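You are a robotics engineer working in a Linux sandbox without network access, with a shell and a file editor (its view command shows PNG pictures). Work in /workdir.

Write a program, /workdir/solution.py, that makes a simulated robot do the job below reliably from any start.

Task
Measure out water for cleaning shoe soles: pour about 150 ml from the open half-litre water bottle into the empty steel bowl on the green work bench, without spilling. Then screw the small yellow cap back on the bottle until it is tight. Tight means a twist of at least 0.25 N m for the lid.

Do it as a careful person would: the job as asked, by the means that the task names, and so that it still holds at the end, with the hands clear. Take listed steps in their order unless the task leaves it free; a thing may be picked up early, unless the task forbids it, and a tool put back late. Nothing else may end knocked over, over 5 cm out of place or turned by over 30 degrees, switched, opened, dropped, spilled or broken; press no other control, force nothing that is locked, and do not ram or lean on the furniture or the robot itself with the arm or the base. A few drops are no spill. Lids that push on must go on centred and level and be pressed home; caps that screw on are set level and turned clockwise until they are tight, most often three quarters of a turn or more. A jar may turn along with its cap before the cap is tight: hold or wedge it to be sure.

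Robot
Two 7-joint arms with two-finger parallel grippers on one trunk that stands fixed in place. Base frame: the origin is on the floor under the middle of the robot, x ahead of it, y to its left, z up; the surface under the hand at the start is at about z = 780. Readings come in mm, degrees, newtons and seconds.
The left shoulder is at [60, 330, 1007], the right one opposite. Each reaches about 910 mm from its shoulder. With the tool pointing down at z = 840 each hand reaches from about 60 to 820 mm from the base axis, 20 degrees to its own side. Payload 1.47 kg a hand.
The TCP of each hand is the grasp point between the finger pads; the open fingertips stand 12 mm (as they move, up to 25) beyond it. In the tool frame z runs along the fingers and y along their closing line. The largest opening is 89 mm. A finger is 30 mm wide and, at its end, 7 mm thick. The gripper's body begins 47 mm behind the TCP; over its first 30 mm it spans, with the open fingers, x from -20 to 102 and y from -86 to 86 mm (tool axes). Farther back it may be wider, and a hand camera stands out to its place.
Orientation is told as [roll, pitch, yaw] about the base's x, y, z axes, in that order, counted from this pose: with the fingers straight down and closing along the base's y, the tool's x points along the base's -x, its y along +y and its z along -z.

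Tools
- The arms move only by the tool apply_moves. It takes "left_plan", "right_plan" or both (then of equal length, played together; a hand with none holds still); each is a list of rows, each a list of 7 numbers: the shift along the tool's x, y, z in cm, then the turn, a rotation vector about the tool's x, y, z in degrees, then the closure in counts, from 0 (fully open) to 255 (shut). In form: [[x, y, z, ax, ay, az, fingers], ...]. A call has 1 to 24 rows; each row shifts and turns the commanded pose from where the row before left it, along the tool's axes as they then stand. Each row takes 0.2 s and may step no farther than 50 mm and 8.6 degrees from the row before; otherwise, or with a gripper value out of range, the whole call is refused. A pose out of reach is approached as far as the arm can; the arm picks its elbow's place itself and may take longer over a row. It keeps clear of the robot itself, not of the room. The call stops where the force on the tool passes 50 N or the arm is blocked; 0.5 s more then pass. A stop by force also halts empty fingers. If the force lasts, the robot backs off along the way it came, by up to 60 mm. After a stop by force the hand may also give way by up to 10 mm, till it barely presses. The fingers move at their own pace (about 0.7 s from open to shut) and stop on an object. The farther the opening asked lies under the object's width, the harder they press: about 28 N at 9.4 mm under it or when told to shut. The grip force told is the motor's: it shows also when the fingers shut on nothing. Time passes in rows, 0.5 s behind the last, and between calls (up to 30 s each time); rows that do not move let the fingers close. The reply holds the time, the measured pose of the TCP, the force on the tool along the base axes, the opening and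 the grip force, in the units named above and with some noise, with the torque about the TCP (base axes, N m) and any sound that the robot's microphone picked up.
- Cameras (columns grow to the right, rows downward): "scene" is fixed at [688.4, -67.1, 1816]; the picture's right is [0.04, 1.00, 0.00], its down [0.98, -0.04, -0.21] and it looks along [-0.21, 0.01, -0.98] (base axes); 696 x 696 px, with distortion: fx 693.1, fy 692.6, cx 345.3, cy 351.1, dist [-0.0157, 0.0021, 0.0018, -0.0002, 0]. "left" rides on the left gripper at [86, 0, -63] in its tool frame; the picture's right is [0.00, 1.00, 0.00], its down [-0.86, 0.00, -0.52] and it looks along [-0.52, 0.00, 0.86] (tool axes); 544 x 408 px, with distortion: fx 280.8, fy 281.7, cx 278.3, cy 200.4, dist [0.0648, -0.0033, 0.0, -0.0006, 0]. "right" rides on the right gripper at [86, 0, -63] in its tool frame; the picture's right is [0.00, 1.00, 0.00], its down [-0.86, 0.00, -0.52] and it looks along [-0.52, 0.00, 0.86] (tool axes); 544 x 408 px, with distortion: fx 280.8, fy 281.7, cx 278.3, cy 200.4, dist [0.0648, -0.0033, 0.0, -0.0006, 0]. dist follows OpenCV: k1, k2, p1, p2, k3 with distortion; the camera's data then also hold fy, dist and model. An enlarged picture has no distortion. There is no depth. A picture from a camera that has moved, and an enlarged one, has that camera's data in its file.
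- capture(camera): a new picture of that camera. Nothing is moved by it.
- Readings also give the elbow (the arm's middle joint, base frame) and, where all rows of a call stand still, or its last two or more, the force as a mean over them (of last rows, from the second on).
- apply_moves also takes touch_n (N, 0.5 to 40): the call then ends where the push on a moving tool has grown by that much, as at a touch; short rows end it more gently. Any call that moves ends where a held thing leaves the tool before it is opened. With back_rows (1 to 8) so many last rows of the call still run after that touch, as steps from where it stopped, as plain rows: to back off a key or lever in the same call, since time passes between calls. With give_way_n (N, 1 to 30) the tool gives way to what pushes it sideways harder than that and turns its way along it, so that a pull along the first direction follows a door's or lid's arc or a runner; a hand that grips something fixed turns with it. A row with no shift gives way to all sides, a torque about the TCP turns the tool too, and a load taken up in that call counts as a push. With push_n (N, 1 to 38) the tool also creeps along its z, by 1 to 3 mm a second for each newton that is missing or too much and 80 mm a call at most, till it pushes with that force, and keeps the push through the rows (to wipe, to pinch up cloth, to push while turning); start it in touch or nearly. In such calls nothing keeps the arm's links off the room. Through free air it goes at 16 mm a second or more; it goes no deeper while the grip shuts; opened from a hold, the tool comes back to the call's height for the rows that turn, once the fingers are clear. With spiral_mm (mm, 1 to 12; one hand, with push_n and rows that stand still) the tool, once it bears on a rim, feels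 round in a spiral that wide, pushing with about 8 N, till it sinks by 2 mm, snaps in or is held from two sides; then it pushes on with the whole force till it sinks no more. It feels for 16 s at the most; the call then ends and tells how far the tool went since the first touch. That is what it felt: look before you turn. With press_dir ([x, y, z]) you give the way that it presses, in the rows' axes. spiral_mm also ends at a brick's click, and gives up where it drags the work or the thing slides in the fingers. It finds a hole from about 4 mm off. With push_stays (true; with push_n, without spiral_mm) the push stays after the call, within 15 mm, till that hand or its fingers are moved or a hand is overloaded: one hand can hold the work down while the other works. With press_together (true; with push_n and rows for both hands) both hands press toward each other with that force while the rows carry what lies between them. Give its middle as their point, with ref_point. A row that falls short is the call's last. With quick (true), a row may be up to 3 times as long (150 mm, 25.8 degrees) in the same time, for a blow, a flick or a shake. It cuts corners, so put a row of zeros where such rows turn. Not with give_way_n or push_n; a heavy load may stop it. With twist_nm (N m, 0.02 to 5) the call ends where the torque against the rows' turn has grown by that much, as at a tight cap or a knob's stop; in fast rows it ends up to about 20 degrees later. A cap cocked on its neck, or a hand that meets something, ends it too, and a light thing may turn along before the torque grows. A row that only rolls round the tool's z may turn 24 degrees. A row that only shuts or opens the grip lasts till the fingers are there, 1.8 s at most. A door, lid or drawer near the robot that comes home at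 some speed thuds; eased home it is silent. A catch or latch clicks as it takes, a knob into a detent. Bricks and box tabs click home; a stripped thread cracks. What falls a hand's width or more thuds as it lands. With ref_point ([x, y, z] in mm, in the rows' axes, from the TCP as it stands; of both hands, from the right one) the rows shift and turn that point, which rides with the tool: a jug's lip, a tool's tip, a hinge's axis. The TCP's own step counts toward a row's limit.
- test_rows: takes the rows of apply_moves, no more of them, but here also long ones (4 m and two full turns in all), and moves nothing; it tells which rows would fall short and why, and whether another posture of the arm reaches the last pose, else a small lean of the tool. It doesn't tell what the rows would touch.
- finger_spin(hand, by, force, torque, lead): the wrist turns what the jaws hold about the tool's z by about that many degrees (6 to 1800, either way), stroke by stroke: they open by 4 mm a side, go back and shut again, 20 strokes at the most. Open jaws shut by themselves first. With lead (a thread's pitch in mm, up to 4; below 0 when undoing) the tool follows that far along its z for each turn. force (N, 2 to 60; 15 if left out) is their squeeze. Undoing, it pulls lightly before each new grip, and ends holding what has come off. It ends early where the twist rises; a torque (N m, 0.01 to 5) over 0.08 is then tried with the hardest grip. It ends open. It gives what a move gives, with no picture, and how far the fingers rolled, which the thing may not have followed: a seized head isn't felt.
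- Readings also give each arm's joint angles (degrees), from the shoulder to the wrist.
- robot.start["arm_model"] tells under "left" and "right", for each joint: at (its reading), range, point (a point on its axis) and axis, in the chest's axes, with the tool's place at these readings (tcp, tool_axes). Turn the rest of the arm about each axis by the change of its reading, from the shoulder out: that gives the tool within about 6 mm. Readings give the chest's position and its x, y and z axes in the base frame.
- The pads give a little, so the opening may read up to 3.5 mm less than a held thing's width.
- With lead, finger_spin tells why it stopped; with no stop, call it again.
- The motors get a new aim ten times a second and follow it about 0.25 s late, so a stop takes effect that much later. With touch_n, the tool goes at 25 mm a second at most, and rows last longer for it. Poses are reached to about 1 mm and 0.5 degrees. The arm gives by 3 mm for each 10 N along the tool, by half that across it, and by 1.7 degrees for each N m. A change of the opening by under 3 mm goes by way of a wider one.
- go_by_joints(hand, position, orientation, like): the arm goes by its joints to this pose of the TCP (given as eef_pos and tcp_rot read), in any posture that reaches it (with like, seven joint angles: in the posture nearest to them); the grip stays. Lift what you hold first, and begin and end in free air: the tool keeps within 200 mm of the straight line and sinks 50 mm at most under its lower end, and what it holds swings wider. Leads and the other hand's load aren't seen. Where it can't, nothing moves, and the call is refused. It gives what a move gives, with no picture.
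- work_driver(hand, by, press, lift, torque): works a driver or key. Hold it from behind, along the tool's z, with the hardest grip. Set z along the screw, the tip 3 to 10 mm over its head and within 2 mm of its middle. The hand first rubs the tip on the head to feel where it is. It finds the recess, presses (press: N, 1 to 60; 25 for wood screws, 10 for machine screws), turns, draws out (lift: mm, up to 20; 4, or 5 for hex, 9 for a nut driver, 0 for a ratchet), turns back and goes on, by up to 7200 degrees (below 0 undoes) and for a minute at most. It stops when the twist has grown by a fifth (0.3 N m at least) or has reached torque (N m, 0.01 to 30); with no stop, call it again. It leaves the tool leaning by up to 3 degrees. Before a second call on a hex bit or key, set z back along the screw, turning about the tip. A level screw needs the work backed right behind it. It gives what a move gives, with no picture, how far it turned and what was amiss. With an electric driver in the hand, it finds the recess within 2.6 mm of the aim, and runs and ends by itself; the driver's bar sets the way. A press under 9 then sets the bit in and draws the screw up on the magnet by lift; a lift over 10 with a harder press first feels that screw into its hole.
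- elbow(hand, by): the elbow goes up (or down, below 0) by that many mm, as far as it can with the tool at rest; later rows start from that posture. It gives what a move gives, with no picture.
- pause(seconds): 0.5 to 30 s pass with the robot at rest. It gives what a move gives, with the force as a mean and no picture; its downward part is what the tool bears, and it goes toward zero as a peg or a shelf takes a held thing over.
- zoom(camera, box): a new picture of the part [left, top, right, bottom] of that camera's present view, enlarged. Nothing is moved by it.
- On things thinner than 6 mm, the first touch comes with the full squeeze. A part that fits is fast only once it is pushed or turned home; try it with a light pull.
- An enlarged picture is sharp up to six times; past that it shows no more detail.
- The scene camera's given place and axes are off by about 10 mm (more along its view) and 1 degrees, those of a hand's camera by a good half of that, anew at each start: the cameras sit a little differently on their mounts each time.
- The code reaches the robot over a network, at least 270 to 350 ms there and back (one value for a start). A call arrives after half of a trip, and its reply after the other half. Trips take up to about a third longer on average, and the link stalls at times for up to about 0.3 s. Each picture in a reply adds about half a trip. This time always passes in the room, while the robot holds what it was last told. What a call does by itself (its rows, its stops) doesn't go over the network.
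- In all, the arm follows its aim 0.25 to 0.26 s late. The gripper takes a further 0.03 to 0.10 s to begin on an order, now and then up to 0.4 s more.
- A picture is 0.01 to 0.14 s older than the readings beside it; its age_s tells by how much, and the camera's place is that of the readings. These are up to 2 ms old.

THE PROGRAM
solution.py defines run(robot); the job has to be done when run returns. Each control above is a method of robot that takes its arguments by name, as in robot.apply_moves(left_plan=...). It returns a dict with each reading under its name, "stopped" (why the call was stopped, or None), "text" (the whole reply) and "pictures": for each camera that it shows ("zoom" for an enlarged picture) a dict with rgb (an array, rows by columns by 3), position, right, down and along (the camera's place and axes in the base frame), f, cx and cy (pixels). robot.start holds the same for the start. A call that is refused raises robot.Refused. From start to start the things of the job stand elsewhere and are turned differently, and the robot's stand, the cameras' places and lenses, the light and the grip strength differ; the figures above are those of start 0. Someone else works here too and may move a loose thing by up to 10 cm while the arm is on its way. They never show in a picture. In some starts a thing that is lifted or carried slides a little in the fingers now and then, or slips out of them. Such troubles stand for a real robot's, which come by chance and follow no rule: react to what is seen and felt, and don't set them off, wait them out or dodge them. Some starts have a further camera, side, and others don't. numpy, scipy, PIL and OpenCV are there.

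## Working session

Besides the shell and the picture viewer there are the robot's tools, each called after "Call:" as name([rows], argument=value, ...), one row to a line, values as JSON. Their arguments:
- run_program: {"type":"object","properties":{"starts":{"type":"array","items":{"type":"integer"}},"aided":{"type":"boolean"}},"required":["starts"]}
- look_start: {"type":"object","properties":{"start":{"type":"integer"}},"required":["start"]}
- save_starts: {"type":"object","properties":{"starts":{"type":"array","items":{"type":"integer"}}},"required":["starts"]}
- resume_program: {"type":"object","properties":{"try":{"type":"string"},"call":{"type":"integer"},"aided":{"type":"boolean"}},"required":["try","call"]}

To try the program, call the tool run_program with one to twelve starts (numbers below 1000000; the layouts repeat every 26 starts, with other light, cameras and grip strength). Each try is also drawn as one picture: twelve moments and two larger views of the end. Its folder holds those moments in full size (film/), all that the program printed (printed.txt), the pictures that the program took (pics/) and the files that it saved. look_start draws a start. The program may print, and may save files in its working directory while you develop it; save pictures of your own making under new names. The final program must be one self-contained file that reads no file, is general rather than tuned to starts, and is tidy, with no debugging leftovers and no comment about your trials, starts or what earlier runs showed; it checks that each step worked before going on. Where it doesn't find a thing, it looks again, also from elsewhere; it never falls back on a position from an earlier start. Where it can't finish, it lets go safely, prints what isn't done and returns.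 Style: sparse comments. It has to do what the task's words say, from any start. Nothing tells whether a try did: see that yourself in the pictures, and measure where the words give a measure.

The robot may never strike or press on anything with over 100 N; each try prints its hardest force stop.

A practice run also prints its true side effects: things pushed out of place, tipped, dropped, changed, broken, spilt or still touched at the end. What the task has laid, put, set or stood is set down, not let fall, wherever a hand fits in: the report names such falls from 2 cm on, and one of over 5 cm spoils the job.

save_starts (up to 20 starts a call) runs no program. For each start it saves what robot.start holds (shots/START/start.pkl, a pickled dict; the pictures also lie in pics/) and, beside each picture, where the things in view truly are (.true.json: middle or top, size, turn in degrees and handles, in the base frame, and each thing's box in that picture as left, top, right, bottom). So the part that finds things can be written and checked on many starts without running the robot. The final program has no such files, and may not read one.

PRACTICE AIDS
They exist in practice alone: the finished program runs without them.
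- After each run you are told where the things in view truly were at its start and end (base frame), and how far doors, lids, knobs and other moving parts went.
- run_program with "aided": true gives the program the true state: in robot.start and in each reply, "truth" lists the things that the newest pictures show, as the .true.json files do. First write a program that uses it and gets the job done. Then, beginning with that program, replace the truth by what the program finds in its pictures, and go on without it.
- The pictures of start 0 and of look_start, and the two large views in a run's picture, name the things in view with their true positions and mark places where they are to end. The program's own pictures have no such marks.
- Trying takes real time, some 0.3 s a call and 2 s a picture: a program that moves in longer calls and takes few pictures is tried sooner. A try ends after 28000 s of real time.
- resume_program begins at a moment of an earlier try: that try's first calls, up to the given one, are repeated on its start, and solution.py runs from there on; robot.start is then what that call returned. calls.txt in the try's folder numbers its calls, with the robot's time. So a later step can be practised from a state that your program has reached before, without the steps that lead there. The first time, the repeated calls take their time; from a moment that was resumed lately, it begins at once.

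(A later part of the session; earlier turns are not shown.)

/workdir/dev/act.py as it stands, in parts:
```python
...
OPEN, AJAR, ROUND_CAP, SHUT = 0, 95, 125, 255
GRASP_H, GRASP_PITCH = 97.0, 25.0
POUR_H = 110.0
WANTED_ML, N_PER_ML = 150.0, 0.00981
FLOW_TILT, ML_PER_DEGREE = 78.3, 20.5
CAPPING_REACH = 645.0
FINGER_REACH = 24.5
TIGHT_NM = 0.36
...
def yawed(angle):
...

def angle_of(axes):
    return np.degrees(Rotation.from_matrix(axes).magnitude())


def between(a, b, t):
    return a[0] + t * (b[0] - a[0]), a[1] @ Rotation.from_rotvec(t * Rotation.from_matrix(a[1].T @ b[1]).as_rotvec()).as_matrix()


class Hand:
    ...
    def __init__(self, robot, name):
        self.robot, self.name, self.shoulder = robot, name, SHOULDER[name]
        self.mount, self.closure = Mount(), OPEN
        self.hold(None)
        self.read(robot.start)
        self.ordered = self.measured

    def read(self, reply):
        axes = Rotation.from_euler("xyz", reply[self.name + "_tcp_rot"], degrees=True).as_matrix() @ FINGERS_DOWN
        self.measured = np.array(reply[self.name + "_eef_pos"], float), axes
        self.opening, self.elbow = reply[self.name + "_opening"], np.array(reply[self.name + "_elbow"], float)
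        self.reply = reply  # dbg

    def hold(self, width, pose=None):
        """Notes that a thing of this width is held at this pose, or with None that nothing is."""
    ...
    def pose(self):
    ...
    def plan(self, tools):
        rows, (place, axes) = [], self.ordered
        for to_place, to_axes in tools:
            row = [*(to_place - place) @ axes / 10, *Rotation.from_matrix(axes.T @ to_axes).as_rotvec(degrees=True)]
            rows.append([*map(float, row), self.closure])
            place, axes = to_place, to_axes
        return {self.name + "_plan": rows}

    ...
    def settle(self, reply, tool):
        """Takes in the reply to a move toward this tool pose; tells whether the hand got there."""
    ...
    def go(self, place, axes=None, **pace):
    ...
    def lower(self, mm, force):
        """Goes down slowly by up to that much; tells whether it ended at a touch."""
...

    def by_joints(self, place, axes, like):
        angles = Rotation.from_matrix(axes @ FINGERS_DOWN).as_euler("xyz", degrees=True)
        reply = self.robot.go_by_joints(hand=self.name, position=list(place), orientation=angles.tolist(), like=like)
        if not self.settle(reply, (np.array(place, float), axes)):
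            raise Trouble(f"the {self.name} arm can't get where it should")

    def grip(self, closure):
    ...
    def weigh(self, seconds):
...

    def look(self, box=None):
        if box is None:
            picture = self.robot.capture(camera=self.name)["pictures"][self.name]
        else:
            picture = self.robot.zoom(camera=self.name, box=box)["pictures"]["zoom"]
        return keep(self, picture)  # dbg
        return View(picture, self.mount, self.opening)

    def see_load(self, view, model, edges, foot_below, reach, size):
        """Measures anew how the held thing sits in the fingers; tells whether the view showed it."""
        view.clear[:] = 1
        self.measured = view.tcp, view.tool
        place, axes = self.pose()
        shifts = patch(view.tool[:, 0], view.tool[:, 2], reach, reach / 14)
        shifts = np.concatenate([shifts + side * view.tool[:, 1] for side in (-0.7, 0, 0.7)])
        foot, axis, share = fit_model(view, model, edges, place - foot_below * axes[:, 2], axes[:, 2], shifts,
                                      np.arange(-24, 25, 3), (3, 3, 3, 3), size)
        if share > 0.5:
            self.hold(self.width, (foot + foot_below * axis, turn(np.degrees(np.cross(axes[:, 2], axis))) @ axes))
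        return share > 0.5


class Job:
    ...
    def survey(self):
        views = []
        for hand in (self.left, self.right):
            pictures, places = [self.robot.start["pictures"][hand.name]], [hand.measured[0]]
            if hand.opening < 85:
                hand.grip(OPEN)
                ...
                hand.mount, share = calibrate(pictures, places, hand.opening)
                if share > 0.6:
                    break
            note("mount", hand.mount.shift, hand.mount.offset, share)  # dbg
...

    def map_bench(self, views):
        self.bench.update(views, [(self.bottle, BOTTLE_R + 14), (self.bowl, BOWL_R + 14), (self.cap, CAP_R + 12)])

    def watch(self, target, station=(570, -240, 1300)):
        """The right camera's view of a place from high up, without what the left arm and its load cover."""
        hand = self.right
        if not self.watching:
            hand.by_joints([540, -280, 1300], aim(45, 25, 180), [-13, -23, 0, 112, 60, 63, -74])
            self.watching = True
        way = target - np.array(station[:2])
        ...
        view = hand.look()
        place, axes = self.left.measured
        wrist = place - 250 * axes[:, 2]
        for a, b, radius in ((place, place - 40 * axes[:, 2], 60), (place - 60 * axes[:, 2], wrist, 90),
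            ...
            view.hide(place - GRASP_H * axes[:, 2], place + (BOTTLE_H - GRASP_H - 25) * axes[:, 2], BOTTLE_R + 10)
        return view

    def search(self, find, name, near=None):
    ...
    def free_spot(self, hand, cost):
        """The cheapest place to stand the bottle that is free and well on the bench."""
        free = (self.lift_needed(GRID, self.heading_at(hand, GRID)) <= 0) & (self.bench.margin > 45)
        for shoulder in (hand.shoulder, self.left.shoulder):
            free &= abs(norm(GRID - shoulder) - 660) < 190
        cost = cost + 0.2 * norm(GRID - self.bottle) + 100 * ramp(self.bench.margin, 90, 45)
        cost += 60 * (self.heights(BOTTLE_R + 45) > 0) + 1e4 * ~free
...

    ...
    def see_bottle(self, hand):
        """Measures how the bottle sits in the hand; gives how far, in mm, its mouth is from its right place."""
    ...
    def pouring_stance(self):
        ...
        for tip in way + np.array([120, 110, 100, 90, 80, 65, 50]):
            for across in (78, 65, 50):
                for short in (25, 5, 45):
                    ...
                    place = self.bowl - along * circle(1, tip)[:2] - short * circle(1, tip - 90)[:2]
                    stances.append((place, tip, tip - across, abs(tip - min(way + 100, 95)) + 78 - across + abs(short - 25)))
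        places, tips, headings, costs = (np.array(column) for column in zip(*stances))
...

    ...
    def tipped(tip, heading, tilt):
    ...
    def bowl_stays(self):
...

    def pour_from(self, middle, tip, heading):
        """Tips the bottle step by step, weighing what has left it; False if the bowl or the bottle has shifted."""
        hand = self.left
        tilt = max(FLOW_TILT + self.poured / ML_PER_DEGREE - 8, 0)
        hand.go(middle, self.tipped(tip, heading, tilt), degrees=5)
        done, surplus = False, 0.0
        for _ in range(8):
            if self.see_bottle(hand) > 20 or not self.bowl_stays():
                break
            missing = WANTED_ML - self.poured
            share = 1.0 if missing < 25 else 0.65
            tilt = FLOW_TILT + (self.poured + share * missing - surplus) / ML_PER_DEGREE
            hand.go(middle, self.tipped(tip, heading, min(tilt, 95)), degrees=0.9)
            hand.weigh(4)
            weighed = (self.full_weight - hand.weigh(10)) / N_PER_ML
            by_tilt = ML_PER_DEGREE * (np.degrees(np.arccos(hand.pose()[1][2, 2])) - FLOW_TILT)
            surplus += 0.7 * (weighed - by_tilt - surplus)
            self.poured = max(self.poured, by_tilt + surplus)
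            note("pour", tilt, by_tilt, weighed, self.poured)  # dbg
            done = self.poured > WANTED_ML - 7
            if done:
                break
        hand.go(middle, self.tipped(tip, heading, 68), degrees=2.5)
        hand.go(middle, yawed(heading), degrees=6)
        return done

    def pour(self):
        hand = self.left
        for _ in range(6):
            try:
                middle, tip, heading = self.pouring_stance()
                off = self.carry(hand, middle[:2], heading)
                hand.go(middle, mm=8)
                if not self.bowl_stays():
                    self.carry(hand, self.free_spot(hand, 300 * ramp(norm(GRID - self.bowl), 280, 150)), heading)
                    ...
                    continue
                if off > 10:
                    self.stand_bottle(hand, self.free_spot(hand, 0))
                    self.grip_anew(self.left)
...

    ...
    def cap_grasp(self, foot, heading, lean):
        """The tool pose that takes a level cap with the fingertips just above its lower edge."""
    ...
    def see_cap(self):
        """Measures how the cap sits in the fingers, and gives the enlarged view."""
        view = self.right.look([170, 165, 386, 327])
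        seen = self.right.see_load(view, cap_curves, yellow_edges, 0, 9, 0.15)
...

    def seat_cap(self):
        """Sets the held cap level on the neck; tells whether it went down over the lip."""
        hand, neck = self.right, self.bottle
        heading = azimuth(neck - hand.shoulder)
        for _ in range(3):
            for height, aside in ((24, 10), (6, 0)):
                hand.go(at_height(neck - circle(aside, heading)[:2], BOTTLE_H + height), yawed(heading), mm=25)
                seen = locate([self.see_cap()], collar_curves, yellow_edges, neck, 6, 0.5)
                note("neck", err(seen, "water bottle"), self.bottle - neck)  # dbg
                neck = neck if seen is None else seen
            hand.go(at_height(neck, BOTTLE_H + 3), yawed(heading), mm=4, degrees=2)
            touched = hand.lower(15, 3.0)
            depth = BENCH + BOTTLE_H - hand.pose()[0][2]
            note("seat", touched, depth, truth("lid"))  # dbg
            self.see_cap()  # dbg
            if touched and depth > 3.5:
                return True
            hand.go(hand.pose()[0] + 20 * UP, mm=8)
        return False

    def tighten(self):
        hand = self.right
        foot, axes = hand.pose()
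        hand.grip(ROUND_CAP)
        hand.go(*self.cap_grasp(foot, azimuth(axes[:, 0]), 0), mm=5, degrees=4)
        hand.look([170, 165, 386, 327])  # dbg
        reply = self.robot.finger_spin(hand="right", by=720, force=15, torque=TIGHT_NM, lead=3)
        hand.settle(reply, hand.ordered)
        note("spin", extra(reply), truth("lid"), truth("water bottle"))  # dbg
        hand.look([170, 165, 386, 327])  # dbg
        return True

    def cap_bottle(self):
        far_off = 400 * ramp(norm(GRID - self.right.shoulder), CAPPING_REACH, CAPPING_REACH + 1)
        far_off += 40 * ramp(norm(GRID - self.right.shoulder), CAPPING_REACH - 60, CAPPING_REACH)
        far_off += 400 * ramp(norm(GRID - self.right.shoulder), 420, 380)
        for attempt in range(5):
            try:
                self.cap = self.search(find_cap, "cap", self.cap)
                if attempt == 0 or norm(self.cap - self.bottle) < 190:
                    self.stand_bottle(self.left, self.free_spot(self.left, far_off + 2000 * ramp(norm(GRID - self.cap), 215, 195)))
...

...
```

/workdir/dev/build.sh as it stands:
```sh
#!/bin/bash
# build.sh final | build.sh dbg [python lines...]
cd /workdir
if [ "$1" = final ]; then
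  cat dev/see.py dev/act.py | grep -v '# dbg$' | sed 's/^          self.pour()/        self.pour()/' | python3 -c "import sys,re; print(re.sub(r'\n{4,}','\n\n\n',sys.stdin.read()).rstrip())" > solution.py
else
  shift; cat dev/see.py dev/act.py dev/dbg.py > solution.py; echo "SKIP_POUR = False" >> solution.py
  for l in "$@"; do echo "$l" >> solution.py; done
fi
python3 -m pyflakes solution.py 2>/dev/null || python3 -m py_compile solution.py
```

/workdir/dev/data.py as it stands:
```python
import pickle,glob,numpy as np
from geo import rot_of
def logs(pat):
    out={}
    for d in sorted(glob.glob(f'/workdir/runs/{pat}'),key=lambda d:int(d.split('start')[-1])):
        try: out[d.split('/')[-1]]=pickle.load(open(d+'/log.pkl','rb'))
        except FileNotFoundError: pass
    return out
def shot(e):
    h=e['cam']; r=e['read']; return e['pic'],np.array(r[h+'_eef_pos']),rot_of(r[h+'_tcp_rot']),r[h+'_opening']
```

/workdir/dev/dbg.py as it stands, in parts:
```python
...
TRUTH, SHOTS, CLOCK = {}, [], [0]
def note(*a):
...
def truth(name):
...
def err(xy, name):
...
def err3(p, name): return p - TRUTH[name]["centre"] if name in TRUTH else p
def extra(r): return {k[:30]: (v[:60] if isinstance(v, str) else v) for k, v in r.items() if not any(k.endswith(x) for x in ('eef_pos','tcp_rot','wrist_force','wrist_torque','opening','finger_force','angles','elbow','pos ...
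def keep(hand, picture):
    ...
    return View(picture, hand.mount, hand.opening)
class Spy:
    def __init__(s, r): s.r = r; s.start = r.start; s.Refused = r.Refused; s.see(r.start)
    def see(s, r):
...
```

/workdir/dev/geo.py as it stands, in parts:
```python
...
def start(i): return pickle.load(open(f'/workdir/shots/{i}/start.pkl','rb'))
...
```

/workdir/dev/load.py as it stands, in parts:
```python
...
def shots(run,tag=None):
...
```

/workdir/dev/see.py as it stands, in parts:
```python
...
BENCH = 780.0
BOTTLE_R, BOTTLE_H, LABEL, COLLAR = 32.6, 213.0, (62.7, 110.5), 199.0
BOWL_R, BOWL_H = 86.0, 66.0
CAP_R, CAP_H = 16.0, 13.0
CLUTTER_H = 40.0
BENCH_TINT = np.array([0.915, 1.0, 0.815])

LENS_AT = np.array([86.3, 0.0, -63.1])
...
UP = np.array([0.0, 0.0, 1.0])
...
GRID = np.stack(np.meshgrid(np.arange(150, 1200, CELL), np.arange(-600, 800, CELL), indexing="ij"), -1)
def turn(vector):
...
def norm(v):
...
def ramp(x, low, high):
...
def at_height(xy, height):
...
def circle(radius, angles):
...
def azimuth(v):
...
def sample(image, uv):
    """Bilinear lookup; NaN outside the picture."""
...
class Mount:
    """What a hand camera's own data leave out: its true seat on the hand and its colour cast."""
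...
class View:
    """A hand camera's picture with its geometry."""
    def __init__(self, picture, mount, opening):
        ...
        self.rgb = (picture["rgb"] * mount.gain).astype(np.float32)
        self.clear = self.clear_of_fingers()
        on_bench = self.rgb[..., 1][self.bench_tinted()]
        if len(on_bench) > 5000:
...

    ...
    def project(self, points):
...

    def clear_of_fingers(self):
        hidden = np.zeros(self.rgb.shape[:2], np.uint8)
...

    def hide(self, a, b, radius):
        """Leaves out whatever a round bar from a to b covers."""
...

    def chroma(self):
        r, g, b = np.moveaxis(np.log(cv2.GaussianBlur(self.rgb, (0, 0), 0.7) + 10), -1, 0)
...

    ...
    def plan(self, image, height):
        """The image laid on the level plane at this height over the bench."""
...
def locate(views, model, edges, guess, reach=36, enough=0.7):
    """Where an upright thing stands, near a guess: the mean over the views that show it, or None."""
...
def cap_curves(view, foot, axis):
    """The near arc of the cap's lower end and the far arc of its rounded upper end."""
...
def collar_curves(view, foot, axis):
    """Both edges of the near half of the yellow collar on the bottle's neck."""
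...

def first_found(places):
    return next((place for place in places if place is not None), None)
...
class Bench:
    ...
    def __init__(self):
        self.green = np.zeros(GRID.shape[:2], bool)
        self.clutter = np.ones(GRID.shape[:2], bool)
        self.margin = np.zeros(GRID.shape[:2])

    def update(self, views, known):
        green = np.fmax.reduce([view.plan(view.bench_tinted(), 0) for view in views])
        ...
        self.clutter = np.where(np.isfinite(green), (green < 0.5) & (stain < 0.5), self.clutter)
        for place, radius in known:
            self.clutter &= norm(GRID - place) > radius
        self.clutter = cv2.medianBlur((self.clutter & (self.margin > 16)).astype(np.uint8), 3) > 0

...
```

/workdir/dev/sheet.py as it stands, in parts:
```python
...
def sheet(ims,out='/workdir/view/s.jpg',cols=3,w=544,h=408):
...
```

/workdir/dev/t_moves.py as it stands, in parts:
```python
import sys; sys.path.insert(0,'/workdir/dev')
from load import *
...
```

```bash
cd /workdir && cp dev/see.py dev/see_v1.py && cp dev/act.py dev/act_v1.py && cat > /tmp/ed.py <<'E'
import re
def sub(path, old, new):
    s=open(path).read(); assert s.count(old)==1,(s.count(old),old); open(path,'w').write(s.replace(old,new))
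def block(path, start, end, new):
    s=open(path).read(); assert s.count(start)==1,(s.count(start),start); i=s.index(start); j=s.index(end,i+1) if end else len(s); open(path,'w').write(s[:i]+new+s[j:])
SEE,ACT,DBG='/workdir/dev/see.py','/workdir/dev/act.py','/workdir/dev/dbg.py'
E
cp /tmp/ed.py dev/ed.py && cat > /tmp/e1.py <<'E'
import sys; sys.path.insert(0,'/workdir/dev')
from ed import *
sub(SEE,"        self.clear = self.clear_of_fingers()\n","        self.clear = np.ones(self.rgb.shape[:2], np.float32)\n        self.hide_fingers()\n")
block(SEE,"    def clear_of_fingers(self):","    def chroma(self):",'''    def hide(self, corners):
        """Leaves out what a convex body with these corners covers."""
        uv = np.clip(self.project(corners), -9000, 9000).astype(np.int32)
        cv2.fillConvexPoly(self.clear, cv2.convexHull(uv), np.nan)

    def hide_fingers(self):
        tip = 15 + 13 * ramp(self.opening, 89, 50)
        for side in (-1, 1):
            corners = [[x, side * (self.opening / 2 + y), z] for x in (-17, 17)
                       for y, z in ((-2, tip), (11, tip), (-2, -50), (40, -50))]
            self.hide(self.tcp + np.array(corners) @ self.tool.T)

    def hide_bar(self, a, b, radius):
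        rim = circle(radius, np.arange(0, 360, 20))[:, :2] @ np.linalg.svd((b - a)[None])[2][1:]
        self.hide(np.r_[a + rim, b + rim])

''')
sub(SEE,'''def first_found(places):''','''def collar_rim_curves(view, foot, axis):
    return collar_curves(view, foot, axis)[:1]


def cap_top_curves(view, foot, axis):
    """The far arc of the top of a cap that is screwed down on the bottle."""
    return cap_curves(view, foot + (BOTTLE_H - SEATED - SCREWED) * axis, axis)[1:]


def first_found(places):''')
sub(SEE,"CAP_R, CAP_H = 16.0, 13.0\n","CAP_R, CAP_H = 16.0, 13.0\nSEATED, SCREWED = 6.4, 3.0  # how far the cap drops over the lip, and how far the thread then draws it\n")
block(SEE,"        self.clutter = np.ones(GRID.shape[:2], bool)","        self.margin = np.zeros","        self.clutter = np.zeros(GRID.shape[:2], bool)\n")
sub(SEE,"    def update(self, views, known):","    def update(self, views):")
sub(SEE,'''        for place, radius in known:
            self.clutter &= norm(GRID - place) > radius
        self.clutter = cv2.medianBlur((self.clutter & (self.margin > 16)).astype(np.uint8), 3) > 0''','''        self.clutter = cv2.medianBlur((self.clutter & (self.margin > 30)).astype(np.uint8), 5) > 0''')

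sub(ACT,'''def between(a, b, t):
    return a[0] + t * (b[0] - a[0]), a[1] @ Rotation.from_rotvec(t * Rotation.from_matrix(a[1].T @ b[1]).as_rotvec()).as_matrix()
''','''def between(a, b, t):
    return a[0] + t * (b[0] - a[0]), a[1] @ turn(t * turn_of(a[1].T @ b[1]))
''')
sub(ACT,'''def angle_of(axes):
    return np.degrees(Rotation.from_matrix(axes).magnitude())
''','''def turn_of(axes):
    return Rotation.from_matrix(axes).as_rotvec(degrees=True)


def angle_of(axes):
    return norm(turn_of(axes))
''')
sub(ACT,"*Rotation.from_matrix(axes.T @ to_axes).as_rotvec(degrees=True)]","*turn_of(axes.T @ to_axes)]")
sub(ACT,'''        self.reply = reply  # dbg
''','''        self.wrist_roll = reply[self.name + "_joint angles"][6]
        self.reply = reply  # dbg
''')
sub(ACT,"        self.mount, self.closure = Mount(), OPEN\n","        self.mount, self.closure = Mount(), OPEN\n        self.sight = robot.start[\"pictures\"][name]\n")
block(ACT,"    def look(self, box=None):","    def see_load(",'''    def look(self):
        return keep(self, self.robot.capture(camera=self.name)["pictures"][self.name])  # dbg
        return View(self.robot.capture(camera=self.name)["pictures"][self.name], self.mount, self.opening)

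    def look_at_fingertips(self):
        whole = View(self.sight, self.mount, self.opening)
        u, v = whole.project(whole.tcp + 30 * whole.tool[:, 2])
        reply = self.robot.zoom(camera=self.name, box=[int(u) - 108, int(v) - 81, int(u) + 108, int(v) + 81])
        return keep(self, reply["pictures"]["zoom"])  # dbg
        return View(reply["pictures"]["zoom"], self.mount, self.opening)

    def hide_in(self, view):
        """Leaves this arm out of the other hand's view."""
        place, axes = self.measured
        tip, palm, camera, flange, wrist = place + np.array([
            [0, 0, 25], [0, 0, -100], LENS_AT + [20, 0, 0], [0, 0, -290], circle(-76, self.wrist_roll) - 247 * UP]) @ axes.T
        for a, b, radius in ((tip, palm, 45), (palm, flange, 50), (palm, camera, 28), (flange, wrist, 55),
                             (wrist, self.elbow, 70)):
            view.hide_bar(a, b, radius)

''')
sub(ACT,"                if share > 0.6:\n","                if share > 0.8:\n")
block(ACT,"    def map_bench(self, views):","    def watch(",'''    def map_bench(self, views):
        for view in views:
            for place, radius, height in ((self.bottle, BOTTLE_R, BOTTLE_H), (self.bowl, BOWL_R, BOWL_H),
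                                          (self.cap, CAP_R, CAP_H)):
                view.hide_bar(at_height(place, 0), at_height(place, height), radius + 12)
        self.bench.update(views)
        draw_map(self, views[-1])  # dbg

''')
block(ACT,"        place, axes = self.left.measured\n        wrist","        return view\n",'''        self.left.hide_in(view)
        if self.left.width:
            place, axes = self.left.pose()
            view.hide_bar(place - GRASP_H * axes[:, 2], place + (BOTTLE_H - GRASP_H - 20) * axes[:, 2], BOTTLE_R + 4)
''')
sub(ACT,"(self.bench.margin > 45)","(self.bench.margin > 60)")
sub(ACT,"100 * ramp(self.bench.margin, 90, 45)","100 * ramp(self.bench.margin, 100, 60)")
sub(ACT,"for across in (78, 65, 50):","for across in (90, 78, 65, 50):")
sub(ACT,"abs(tip - min(way + 100, 95)) + 78 - across + abs(short - 25)))","abs(tip - min(way + 105, 95)) + 2 * (90 - across) + abs(short - 25)))")
sub(ACT,"        done, surplus = False, 0.0\n","        done, surplus = False, (self.full_weight - FLOW_WEIGHT) / N_PER_ML\n")
sub(ACT,"FLOW_TILT, ML_PER_DEGREE = 78.3, 20.5\n","FLOW_WEIGHT, FLOW_TILT, ML_PER_DEGREE = 4.14, 78.3, 20.5  # a bottle of this weight begins to pour at this tilt\n")
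block(ACT,"    def pour_from(self","    def pour(self):",'''    def pour_from(self, middle, tip, heading):
        """Tips the bottle step by step, weighing what has left it; False if the bowl or the bottle has shifted."""
        hand = self.left
        done, surplus = False, (self.full_weight - FLOW_WEIGHT) / N_PER_ML
        hand.go(middle, self.tipped(tip, heading, FLOW_TILT + (self.poured - surplus) / ML_PER_DEGREE - 8), degrees=5)
        for _ in range(8):
            if self.see_bottle(hand) > SLID or not self.bowl_stays():
                break
            missing = WANTED_ML - self.poured
            share = 1.0 if missing < 25 else 0.65
            tilt = FLOW_TILT + (self.poured + share * missing - surplus) / ML_PER_DEGREE
            hand.go(middle, self.tipped(tip, heading, min(tilt, 95)), degrees=0.9)
            hand.weigh(4)
            weighed = (self.full_weight - hand.weigh(10)) / N_PER_ML
            by_tilt = ML_PER_DEGREE * (np.degrees(np.arccos(hand.pose()[1][2, 2])) - FLOW_TILT)
            surplus += 0.7 * (weighed - by_tilt - surplus)
            self.poured = max(self.poured, by_tilt + surplus)
            note("pour", tilt, by_tilt, weighed, self.poured)  # dbg
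            done = self.poured > WANTED_ML - 7
            if done:
                break
        self.set_upright(hand)
        return done

    @staticmethod
    def set_upright(hand):
        middle, axes = hand.pose()
        hinge = np.cross(UP, axes[:, 2])
        tilt = np.degrees(np.arccos(np.clip(axes[2, 2], -1, 1)))
        if tilt > 15:
            hand.go(middle, turn(-15 * hinge / norm(hinge)) @ axes, degrees=2.5)
            hand.go(middle, turn(-tilt * hinge / norm(hinge)) @ axes, degrees=6)

''')
sub(ACT,"                if off > 10:\n","                if off > SLID:\n")
sub(ACT,"        hand = self.left\n        for _ in range(6):\n","        hand = self.left\n        for _ in range(10):\n")
sub(ACT,"POUR_H = 110.0\n","POUR_H, SLID = 110.0, 25.0\n")
sub(ACT,"view = self.right.look([170, 165, 386, 327])","view = self.right.look_at_fingertips()")
block(ACT,"    def seat_cap(self):","    def cap_bottle(self):",'''    def seat_cap(self):
        """Sets the held cap level on the neck; tells whether it went down over the lip."""
        hand, neck = self.right, self.bottle
        heading = azimuth(neck - hand.shoulder)
        for height, aside in ((24, 10), (6, 0)):
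            hand.go(at_height(neck - circle(aside, heading)[:2], BOTTLE_H + height), yawed(heading), mm=25)
            seen = locate([self.see_cap()], collar_curves, yellow_edges, neck, 6, 0.5)
            note("neck", err(seen, "water bottle"), self.bottle - neck)  # dbg
            neck = neck if seen is None else seen
        neck = neck + (SEAT_ERROR.pop(0) if SEAT_ERROR else 0)  # dbg
        hand.go(at_height(neck, BOTTLE_H + 3), yawed(heading), mm=4, degrees=2)
        touched = hand.lower(15, 3.0)
        note("seat", touched, self.cap_depth(), truth("lid"))  # dbg
        if touched and self.cap_depth() < SEATED - 2:
            hand.feel_in(6, 4)
            note("spiral", self.cap_depth(), truth("lid"), truth("water bottle"), extra(hand.reply))  # dbg
        return touched and abs(self.cap_depth() - SEATED) < 2.5

    def cap_depth(self):
        return BENCH + BOTTLE_H - self.right.pose()[0][2]

    def cap_stands(self, neck):
        """How far the cap on the neck is seen to be from its screwed-down place, or None."""
        view = self.right.look_at_fingertips()
        view.clear[:] = 1
        collar, top = (locate([view], model, yellow_edges, neck, 6, 0.5) for model in (collar_rim_curves, cap_top_curves))
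        note("stands", None if collar is None or top is None else norm(top - collar), truth("lid"))  # dbg
        return None if collar is None or top is None else norm(top - collar)

    def tighten(self):
        """Screws the seated cap down; tells whether it was both felt and seen to go tight."""
        hand = self.right
        foot, axes = hand.pose()
        hand.grip(ROUND_CAP)
        hand.go(*self.cap_grasp(foot, azimuth(axes[:, 0]), 0), mm=5, degrees=4)
        self.cap_stands(foot[:2])
        reply = self.robot.finger_spin(hand="right", by=720, force=15, torque=TIGHT_NM, lead=3)
        hand.settle(reply, hand.ordered)
        note("spin", extra(reply), truth("lid"), truth("water bottle"))  # dbg
        self.cap_stands(foot[:2])
        EXPERIMENT(self, foot)  # dbg
        return True

''')
sub(ACT,"    def by_joints(self",'''    def feel_in(self, force, radius):
        """Feels round in a spiral, pressing down, till the held thing sinks."""
        reply = self.robot.apply_moves(**self.plan([self.ordered] * 2), push_n=force, spiral_mm=radius,
                                       press_dir=(-UP @ self.ordered[1]).tolist())
        self.settle(reply, self.ordered)
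        self.ordered = self.measured

    def by_joints(self''')
s=open(DBG).read()
s=s.replace("class Spy:",'''SEAT_ERROR = []
def EXPERIMENT(job, foot): pass
def draw_map(job, view):
    im = np.nan_to_num(sample(view.rgb, view.project(at_height(GRID, 0)))).clip(0, 255); B = job.bench
    im[B.clutter] = im[B.clutter] * .4 + [150, 0, 0]; im[(B.margin > 0) & (B.margin < 5)] = [0, 255, 255]
    for p, rr in ((job.bottle, 32), (job.bowl, 86), (job.cap, 16)): im[abs(norm(GRID - p) - rr) < 2.5] = [0, 0, 255]
    cv2.imwrite(f"map_{CLOCK[0]:03.0f}.png", im.astype(np.uint8)[::-1, ::-1, ::-1])
class Spy:''')
s=s.replace("k[:30]: (v[:60]","k[:40]: (v[:110]")
open(DBG,'w').write(s)
E
python3 /tmp/e1.py && cat > /tmp/exp.py <<'E'
SEAT_ERROR[:] = [np.array([1.8, 1.8])]
def EXPERIMENT(job, foot):
    hand = job.right
    def spin(**k):
        r = job.robot.finger_spin(hand="right", **k); hand.settle(r, hand.ordered)
        note("exp", k, extra(r), hand.opening, hand.measured[0], truth("lid"), truth("water bottle")); job.cap_stands(foot[:2])
    spin(by=-540, force=15, lead=-3)
    hand.closure = SHUT
    hand.go(hand.measured[0] + 20 * UP, mm=5); note("lifted", hand.opening, truth("lid"))
    hand.hold(hand.opening, (hand.measured[0] - 27 * UP, yawed(0)))
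    job.see_cap(); note("again", job.seat_cap())
    foot, axes = hand.pose(); hand.grip(ROUND_CAP)
    hand.go(*job.cap_grasp(foot, azimuth(axes[:, 0]), 0), mm=5, degrees=4)
    for t in (0.25, 0.36, 0.5, 0.7, 1.0, 1.5): spin(by=540 if t < 0.3 else 120, force=15, torque=t, lead=3)
E
dev/build.sh dbg "SKIP_POUR = True" && cat /tmp/exp.py >> solution.py
```

```text
(no output)
```

Call:
run_program(starts=[50,51,52], aided=true)

```text
start 50: the program ran to its end; ended at 152 s after 64 calls; force stops 0; side effects: bottle/cap is still touched; picture: runs/013_start50/film.png
truly, at the start (base frame, mm): water bottle middle [743.0, -131.0, 886.0], turned 36.0 degrees; steel water bowl middle [735.0, 197.0, 813.0], turned 167.0 degrees
truly, at the end (base frame, mm): water bottle middle [597.0, 22.0, 886.0], turned 38.0 degrees; steel water bowl middle [735.0, 197.0, 813.0], turned 167.0 degrees; lid middle [568.0, 1.0, 1029.0], turned 76.0 degrees; right bench drawer middle [706.0, -87.0, 662.0], slid to 0.0 (shut 0.0, open 330.0); sole brush middle [797.0, -280.0, 797.0], turned -70.0 degrees
truly, parts that move: right bench drawer slides from 0 (shut) to 330 (open) mm: 0 at the start, 0 to 0 on the way, 0 at the end; right small cupboard door turns from 0 (shut) to 112 (open) degrees: 0 at the start, 0 to 0 on the way, 0 at the end
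Not done: screwing the cap on, because the right arm can't get where it should.

start 51: the program ran to its end; ended at 312 s after 98 calls; force stops 0; side effects: none; picture: runs/013_start51/film.png
truly, at the start (base frame, mm): water bottle middle [763.0, 74.0, 886.0], turned -101.0 degrees; steel water bowl middle [761.0, 386.0, 813.0], turned -89.0 degrees
truly, at the end (base frame, mm): water bottle middle [680.0, -247.0, 886.0], turned -139.0 degrees; steel water bowl middle [761.0, 386.0, 813.0], turned -89.0 degrees; lid middle [680.0, -247.0, 990.0], turned 109.0 degrees; sole brush middle [950.0, -163.0, 797.0], turned -70.0 degrees; right bench drawer middle [806.0, -87.0, 662.0], slid to 0.0 (shut 0.0, open 330.0)
truly, parts that move: right bench drawer slides from 0 (shut) to 330 (open) mm: 0 at the start, 0 to 0 on the way, 0 at the end; middle bench drawer slides from 0 (shut) to 330 (open) mm: 0 at the start, 0 to 0 on the way, 0 at the end; right small cupboard door turns from 0 (shut) to 112 (open) degrees: 0 at the start, 0 to 0 on the way, 0 at the end

start 52: the program ran to its end; ended at 172 s after 78 calls; force stops 0; side effects: bottle is still touched; picture: runs/013_start52/film.png
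truly, at the start (base frame, mm): water bottle middle [715.0, -131.0, 886.0], turned 179.0 degrees; steel water bowl middle [362.0, 180.0, 813.0], turned 24.0 degrees; right small cupboard door middle [824.0, -19.0, 1002.0], turned to 0.0 degrees (shut 0.0, open 112.0); lid middle [420.0, -180.0, 786.0], turned -90.0 degrees; left small cupboard door middle [824.0, 259.0, 1002.0], turned to 0.0 degrees (shut 0.0, open 112.0)
truly, at the end (base frame, mm): water bottle middle [635.0, -161.0, 887.0], turned 165.0 degrees; steel water bowl middle [362.0, 180.0, 813.0], turned 24.0 degrees; lid middle [632.0, -159.0, 994.0], turned 36.0 degrees; sole brush middle [646.0, -280.0, 797.0], turned -70.0 degrees; right small cupboard door middle [824.0, -19.0, 1002.0], turned to 0.0 degrees (shut 0.0, open 112.0)
truly, parts that move: right small cupboard door turns from 0 (shut) to 112 (open) degrees: 0 at the start, 0 to 0 on the way, 0 at the end; left small cupboard door turns from 0 (shut) to 112 (open) degrees: 0 at the start, 0 to 0 on the way, 0 at the end
Not done: screwing the cap on, because the right arm can't get where it should.
lution.py", line 1008, in raise_right
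    hand.go(at_height(back, max(place[2] - BENCH, BOTTLE_H + (30 if hand.width else 60))), mm=30)
    ~~~~~~~^^^^^^^^^^^^^^^^^^^^^^^^^^^^^^^^^^^^^^^^^^^^^^^^^^^^^^^^^^^^^^^^^^^^^^^^^^^^^^^^^^^^^^
  File "solution.py", line 544, in go
    raise Trouble(f"the {self.name} arm can't get where it should")
<run_path>.Trouble: the right arm can't get where it should
```

```bash
cd /workdir; for s in 50 51 52; do echo == $s; grep -vE "see_bottle|close_in|mount| cap [0-9]" runs/013_start$s/dbg.txt | cut -c1-330 | head -42; done
```

```text
== 50
4 survey [-4.1 -1.6] [-4.1 -1.9] [ 666.4 -180. ] [0.64, 0.87, 0.73, 0.79, 1.0, 1.0, 0.79, 0.92, 1.0, 1.0, 0.98, 1.0]
28 carry [ 742.3 -131.7  876.8] [598.  24.] 13.0 [0.89]
40 set_down -0.21 [-0.2  0.6] 
59 see_cap True [-0.5  0.1 25.9] [-1.3 -0.1] [ 0.7  0.3 -0.5] [0.98]
67 see_cap True [-0.9  0.1 20.4] [-1.  -0.1] [-0.4 -0.1 -0.4] [0.89]
67 neck [ 0.8 -0. ] [0. 0.] [0.87]
69 see_cap True [-1.3  0.1 20.3] [ 1.4 -0.1] [-0.   0.4 -0.7] [0.8]
69 neck [0.9 0.2] [-1.5 -0.2] [0.8]
73 seat True -0.26 ([599.0, 22.0, 1000.0], [993.0, 1007.0], -69.0, 1) 
79 off right [-2.1 -0.8 -6.7] {'stopped': 'stopped in row 2 (right hand): it sank and bears again, or is held from two sides; the commanded pose is now t', 'the right tool went since the first touc': [-2.6, -1.1, -6.7]} 
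79 spiral 6.43 ([597.0, 22.0, 993.0], [986.0, 1000.0], -69.0, 0) ([598.0, 21.0, 887.0], [780.0, 993.0], 40.0, 0) {'stopped': 'stopped in row 2 (right hand): it sank and bears again, or is held from two sides; the commanded pose is now t', 'the right tool went since the first touc': [-2.6, -1.1, -6.7]} 
81 stands 3.76 ([598.0, 21.0, 993.0], [986.0, 1000.0], -69.0, 0) [0.83, 0.82]
108 off right [-0.3  0.1 -3.4] {'stopped': 'the twist at the wrist rose to the torque asked for', 'fingers rolled': 266.0, 'strokes': 4} 
108 spin {'stopped': 'the twist at the wrist rose to the torque asked for', 'fingers rolled': 266.0, 'strokes': 4} ([597.0, 22.0, 990.0], [984.0, 997.0], 21.0, 0) ([597.0, 22.0, 887.0], [780.0, 993.0], 38.0, 0) 
108 stands 0.61 ([597.0, 22.0, 990.0], [984.0, 997.0], 21.0, 0) [0.67, 0.82]
139 off right [-0.9  0.2  7.2] {'stopped': 'it has come off its thread and is still held', 'fingers rolled': -381.0, 'strokes': 4} 
139 exp {'by': -540, 'force': 15, 'lead': -3} {'stopped': 'it has come off its thread and is still held', 'fingers rolled': -381.0, 'strokes': 4} 31.4 [ 596.6   21.8 1017.3] ([597.0, 22.0, 997.0], [991.0, 1004.0], 44.0, 0) ([597.0, 22.0, 886.0], [780.0, 993.0], 38.0, 0) 
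139 stands 9.51 ([597.0, 22.0, 997.0], [991.0, 1004.0], 44.0, 0) [0.87, 0.59]
142 lifted 31.4 ([598.0, 22.0, 1018.0], [1011.0, 1024.0], 44.0, 0) 
142 see_cap True [ 1.   0.  26.4] [-1.8  0.3] [-1.1 -0.3 -0. ] [0.91]
144 off right [2.  0.9 0.6] {'right hand out of reach, approached as f': 'row 6 (row 6: joint 7 at its end (1 is at the shoulder); short by 2.0 mm and 4.0 degrees)'} 
146 off right [0.9 0.6 0.4] {} 
== 51
9 survey [-4.7  1.4] [-7.2  0.7] [ 766.6 -177. ] [0.87, 0.86, 0.86, 0.87, 0.85, 0.83, 1.0, 0.95, 1.0, 0.97, 0.98, 1.0, 1.0, 1.0, 1.0]
35 carry [762.1  72.5 876.7] [762.  72.] 13.0 [0.7]
46 set_down -0.01 [-1.5  0.3] 
60 see_cap True [-3.  -0.2 28.5] [4.7 0.1] [ 0.3  0.1 -0.3] [0.98]
65 carry [761.5  71.3 877. ] [ 682. -248.] 13.0 
80 set_down -0.13 [-1.6  1.1] 
87 see_cap True [-3.5 -0.2 28.8] [5.1 0.1] [ 0.  -0.1 -0.3] [0.93]
87 neck [1.  0.1] [0. 0.] [0.73]
89 see_cap True [-3.5 -0.2 28.8] [5.1 0.1] [-0.1  0.7 -0.7] [0.93]
89 neck [0.9 0.1] [-1.7 -0. ] [0.8]
93 seat True 0.48 ([684.0, -248.0, 999.0], [993.0, 1006.0], -94.0, 1) 
98 off right [-1.8  0.  -6.3] {'stopped': 'stopped in row 2 (right hand): it sank and bears again, or is held from two sides; the commanded pose is now t', 'the right tool went since the first touc': [-1.8, -0.3, -6.3]} 
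98 spiral 6.78 ([682.0, -248.0, 993.0], [986.0, 1000.0], -94.0, 0) ([682.0, -249.0, 887.0], [780.0, 993.0], -125.0, 0) {'stopped': 'stopped in row 2 (right hand): it sank and bears again, or is held from two sides; the commanded pose is now t', 'the right tool went since the first touc': [-1.8, -0.3, -6.3]} 
100 stands 3.07 ([682.0, -248.0, 993.0], [986.0, 1000.0], -94.0, 0) [0.67, 0.91]
127 off right [-0.2 -0.6 -2.3] {'stopped': 'the twist at the wrist rose to the torque asked for', 'fingers rolled': 265.0, 'strokes': 4} 
127 spin {'stopped': 'the twist at the wrist rose to the torque asked for', 'fingers rolled': 265.0, 'strokes': 4} ([682.0, -248.0, 990.0], [984.0, 997.0], -3.0, 0) ([681.0, -248.0, 887.0], [780.0, 993.0], -132.0, 0) 
127 stands 0.31 ([682.0, -248.0, 990.0], [984.0, 997.0], -3.0, 0) [0.7, 0.64]
158 off right [-0.8  1.4  7.3] {'stopped': 'it has come off its thread and is still held', 'fingers rolled': -381.0, 'strokes': 4} 
158 exp {'by': -540, 'force': 15, 'lead': -3} {'stopped': 'it has come off its thread and is still held', 'fingers rolled': -381.0, 'strokes': 4} 31.2 [ 681.7 -247.4 1018.2] ([681.0, -247.0, 997.0], [991.0, 1004.0], 20.0, 0) ([681.0, -248.0, 887.0], [780.0, 993.0], -132.0, 0) 
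158 stands 8.06 ([681.0, -247.0, 997.0], [991.0, 1004.0], 20.0, 0) [0.73, 0.73]
161 lifted 31.2 ([681.0, -248.0, 1018.0], [1012.0, 1025.0], 20.0, 0) 
161 see_cap True [ 0.9 -0.2 27.8] [ 0.  -0.1] [-0.2 -0.5  0.1] [0.95]
163 see_cap True [ 1.  -0.2 27.7] [-0.4 -0.1] [-0.6 -0.7  0.3] [0.98]
163 neck [-0.1  0.1] [0. 0.] [0.86]
165 see_cap True [ 1.  -0.2 27.7] [-0.3 -0.1] [-0.3 -0.1 -0.3] [0.91]
165 neck [-0.2  0. ] [ 0.4 -1.1] [0.84]
171 seat True 6.9 ([681.0, -248.0, 993.0], [986.0, 1000.0], 27.0, 0) 
171 again True 
215 off right [ 0.4 -0.5 -2.8] {'stopped': 'the twist at the wrist rose to the torque asked for', 'fingers rolled': 240.0, 'strokes': 4} 
215 exp {'by': 540, 'force': 15, 'torque': 0.25, 'lead': 3} {'stopped': 'the twist at the wrist rose to the torque asked for', 'fingers rolled': 240.0, 'strokes': 4} 47.6 [ 681.3 -248.5 1010.3] ([681.0, -247.0, 990.0], [984.0, 997.0], 122.0, 0) ([681.0, -247.0, 887.0], [780.0, 993.0], -134.0, 0) 
215 stands 0.87 ([681.0, -247.0, 990.0], [984.0, 997.0], 122.0, 0) [0.67, 0.73]
227 off right [-0.1  0.3  0.2] {'stopped': 'the twist at the wrist rose to the torque asked for', 'fingers rolled': 1.0, 'strokes': 2} 
227 exp {'by': 120, 'force': 15, 'torque': 0.36, 'lead': 3} {'stopped': 'the twist at the wrist rose to the torque asked for', 'fingers rolled': 1.0, 'strokes': 2} 47.6 [ 681.2 -248.2 1010.5] ([680.0, -247.0, 990.0], [984.0, 997.0], 114.0, 0) ([680.0, -247.0, 887.0], [780.0, 993.0], -135.0, 0) 
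227 stands 0.64 ([680.0, -247.0, 990.0], [984.0, 997.0], 114.0, 0) [0.67, 0.59]
240 off right [ 0.3 -0.6  0.1] {'stopped': 'the twist at the wrist rose to the torque asked for', 'fingers rolled': 2.0, 'strokes': 2} 
240 exp {'by': 120, 'force': 15, 'torque': 0.5, 'lead': 3} {'stopped': 'the twist at the wrist rose to the torque asked for', 'fingers rolled': 2.0, 'strokes': 2} 47.6 [ 681.5 -248.8 1010.6] ([679.0, -246.0, 990.0], [983.0, 997.0], 110.0, 0) ([679.0, -246.0, 886.0], [780.0, 993.0], -138.0, 0) 
240 stands 0.57 ([679.0, -246.0, 990.0], [983.0, 997.0], 110.0, 0) [0.6, 0.77]
254 off right [-0.3  0.  -0.2] {'stopped': 'the twist at the wrist rose to the torque asked for', 'fingers rolled': 17.0, 'strokes': 2} 
254 exp {'by': 120, 'force': 15, 'torque': 0.7, 'lead': 3} {'stopped': 'the twist at the wrist rose to the torque asked for', 'fingers rolled': 17.0, 'strokes': 2} 47.6 [ 681.2 -248.8 1010.4] ([679.0, -246.0, 990.0], [983.0, 997.0], 110.0, 0) ([679.0, -246.0, 886.0], [780.0, 993.0], -138.0, 0) 
254 stands 0.74 ([679.0, -246.0, 990.0], [984.0, 997.0], 110.0, 0) [0.63, 0.73]
280 off right [-4.1  2.4  0.9] {'stopped': 'it turns too hard, or the strokes slip, at about 0.66 N m', 'fingers rolled': 110.0, 'strokes': 4} 
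280 exp {'by': 120, 'force': 15, 'torque': 1.0, 'lead': 3} {'stopped': 'it turns too hard, or the strokes slip, at about 0.66 N m', 'fingers rolled': 110.0, 'strokes': 4} 47.1 [ 677.1 -246.4 1011.3] ([680.0, -247.0, 990.0], [984.0, 997.0], 109.0, 0) ([680.0, -247.0, 887.0], [780.0, 993.0], -139.0, 0) 
== 52
14 survey [-6.8 -1.1] [-4.9 -0.8] [-1.7 -3.6] [0.76, 0.83, 0.84, 0.83, 0.83, 0.81, 0.83, 0.84, 0.88, 1.0, 0.83, 0.62, 0.7, 0.64]
39 off right [-1.1 -1.  -0.4] {'right hand out of reach, approached as f': 'row 4 (row 4: the arm is stretched; short by 1.0 mm and 5.0 degrees)'} 
39 carry [ 713.4 -130.   876.5] [ 634. -160.] 13.0 [0.89]
49 set_down 0.57 [-0.9  0.8] 
69 see_cap True [ 1.1  0.1 26. ] [-2.6 -0. ] [0.8 0.  0.1] [0.95]
77 see_cap True [ 0.7  0.1 26.2] [-2. -0.] [-0.4  0.2 -0.8] [0.89]
77 neck [-4.5  2.4] [0. 0.] [0.89]
79 see_cap True [ 0.6  0.1 26.2] [-2.1 -0. ] [ 0.2 -0.1 -0.8] [0.91]
79 neck [-4.6  2.3] [ 5.1 -2.9] [0.93]
83 seat True 0.21 ([631.0, -156.0, 1000.0], [993.0, 1007.0], -96.0, 1) 
89 off right [-2.5  0.8 -5.5] {'stopped': 'stopped in row 2 (right hand): it sank and bears again, or is held from two sides; the commanded pose is now t', 'the right tool went since the first touc': [-3.1, 0.5, -5.6]} 
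89 spiral 5.71 ([628.0, -156.0, 994.0], [986.0, 1002.0], -97.0, 4) ([634.0, -160.0, 888.0], [779.0, 997.0], 165.0, 4) {'stopped': 'stopped in row 2 (right hand): it sank and bears again, or is held from two sides; the commanded pose is now t', 'the right tool went since the first touc': [-3.1, 0.5, -5.6]} 
92 stands 3.63 ([629.0, -156.0, 994.0], [986.0, 1002.0], -97.0, 4) [0.83, 0.77]
119 off right [ 1.7 -0.9 -2. ] {'stopped': 'the twist at the wrist rose to the torque asked for', 'fingers rolled': 265.0, 'strokes': 4} 
119 spin {'stopped': 'the twist at the wrist rose to the torque asked for', 'fingers rolled': 265.0, 'strokes': 4} ([630.0, -157.0, 991.0], [984.0, 999.0], -3.0, 3) ([635.0, -160.0, 888.0], [779.0, 996.0], 165.0, 3) 
119 stands 0.73 ([630.0, -157.0, 991.0], [984.0, 999.0], -3.0, 3) [0.7, 0.86]
151 off right [ 1.1 -0.4 10.2] {'stopped': 'it has come off its thread and is still held', 'fingers rolled': -381.0, 'strokes': 4} 
151 exp {'by': -540, 'force': 15, 'lead': -3} {'stopped': 'it has come off its thread and is still held', 'fingers rolled': -381.0, 'strokes': 4} 31.6 [ 631.6 -157.4 1022.5] ([632.0, -158.0, 1002.0], [995.0, 1009.0], 20.0, 1) ([635.0, -161.0, 889.0], [781.0, 997.0], 165.0, 2) 
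151 stands None ([632.0, -158.0, 1002.0], [995.0, 1008.0], 20.0, 1) [0.83, 0.09]
154 lifted 31.6 ([632.0, -158.0, 1022.0], [1015.0, 1028.0], 20.0, 1) 
154 see_cap True [ 0.6  0.2 27.6] [-1.5 -0.7] [-1.1 -0.1  0.1] [0.93]
156 see_cap True [ 0.   0.2 27.9] [ 0.7 -0.7] [ 0.7  0.  -0.4] [0.86]
156 neck [-3.   2.9] [0. 0.] [0.91]
158 see_cap True [-0.1  0.2 27.9] [ 0.5 -0.7] [ 0.1 -0.2 -0.9] [0.86]
158 neck [-2.8  2.3] [ 2.6 -2.4] [0.82]
164 seat True 5.63 ([632.0, -159.0, 994.0], [987.0, 1001.0], 36.0, 1) 
164 again True 
168 off right [-0.2  0.  -0.4] {'right hand out of reach, approached as f': 'row 10 (row 10: joint 7 at its end (1 is at the shoulder); short by 1.0 mm and 4.0 degrees)'} 
170 off right [-0.2 -2.1 -1.2] {'right hand out of reach, approached as f': 'row 6 (row 6: joint 7 at its end (1 is at the shoulder); short by 0.0 mm and 3.0 degrees)'} 
171 off right [  0.1  -1.  -35.3] {'right hand out of reach, approached as f': 'row 1 (row 1: joint 7 at its end (1 is at the shoulder); short by 16.0 mm and 0.0 degrees)'} 
172 off right [  0.2  -1.3 -31.7] {'right hand out of reach, approached as f': 'row 1 (row 1: joint 7 at its end (1 is at the shoulder); short by 14.0 mm and 0.0 degrees)'} 
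172 Traceback (most recent call last):
  File "solution.py", line 1147, in run
    try: _run(Spy(robot))
         ~~~~^^^^^^^^^^^^
  File "solution.py", line 1108, in run
    job.let_go()
    ~~~~~~~~~~^^
  File "solution.py", line 1089, in let_go
    self.raise_right()
    ~~~~~~~~~~~~~~~~^^
  File "solution.py", line 1008, in raise_right
```

```bash
cd /workdir
grep -E "see_bottle|close_in|mount| cap [0-9]|carry|set_down" runs/013_start52/dbg.txt | cut -c1-200; grep mount runs/013_start5[01]/dbg.txt; cat > /tmp/a.py <<'E'
import sys; sys.path.insert(0,'/workdir/dev')
from load import *; from sheet import sheet
from PIL import Image
ims=[]
for e in shots('013_start52','see_bottle close_in see_cap'):
    if 44<e['t']<78: ims.append((f"{e['tag']} {e['t']:.0f} {e['truth']['water bottle']['tilt'] if 'water bottle' in e['truth'] else ''}",e['v'].rgb.clip(0,255).astype(np.uint8)))
for f in sorted(glob.glob('runs/013_start52/film/*'))[4:7]+glob.glob('runs/013_start52/map*'): ims.append((f[-10:],Image.open(f)))
sheet(ims,cols=4,w=400,h=330)
E
python3 /tmp/a.py
```

```text
7 mount [1.4 5.8 9.9] [ 0.2  0.6 -0.2] 0.59 
14 mount [ 7.6 -2.3  0.2] [ 0.2 -1.   0.1] 0.78 
27 close_in 200 [-1.   0.2] [0.64]
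29 close_in 110 [-2.2  0.9] [0.79]
31 close_in 55 [-0.9  0.7] [0.9]
34 close_in 2 [-1.2  0.4] [0.82]
36 see_bottle True [1.3 0.  2.9] [0.5 0.  4.7] [-2.4  0.9 -1. ] 0.67 0 [0.77]
39 carry [ 713.4 -130.   876.5] [ 634. -160.] 13.0 [0.89]
41 see_bottle True [1.2 0.  3.3] [0.3 0.  5.4] [-1.4  1.1 -1.1] 0.0 0 [0.75]
44 see_bottle True [1.2 0.  2.9] [0.5 0.  4.4] [-1.7  0.7 -0.6] 0.0 1 [0.75]
49 set_down 0.57 [-0.9  0.8] 
51 close_in 4 [-1.4  0.5] [0.78]
54 see_bottle True [-4.1 -0.1  2.6] [-3.4 -0.4  1.2] [-2.1  1.9  5.2] 1.08 0 [0.59]
61 cap 110 0 [ 1.8 -0.1] [0.93]
63 cap 35 0 [ 0.9 -0.1] [1.0]
66 cap 0 0 [0.4 0.4] [1.0]
runs/013_start50/dbg.txt:2 mount [-1.1 -0.4  4.1] [ 0.5  1.1 -0.3] 0.95 
runs/013_start50/dbg.txt:4 mount [-0.3 -4.3 -1.5] [ 0.3 -1.2  0.3] 0.93 
runs/013_start51/dbg.txt:7 mount [-7.  -2.  -5.1] [-0.7 -0.3 -0.3] 0.68 
runs/013_start51/dbg.txt:9 mount [-3.5  3.2 -5.1] [1.2 0.8 0.1] 0.89 
```

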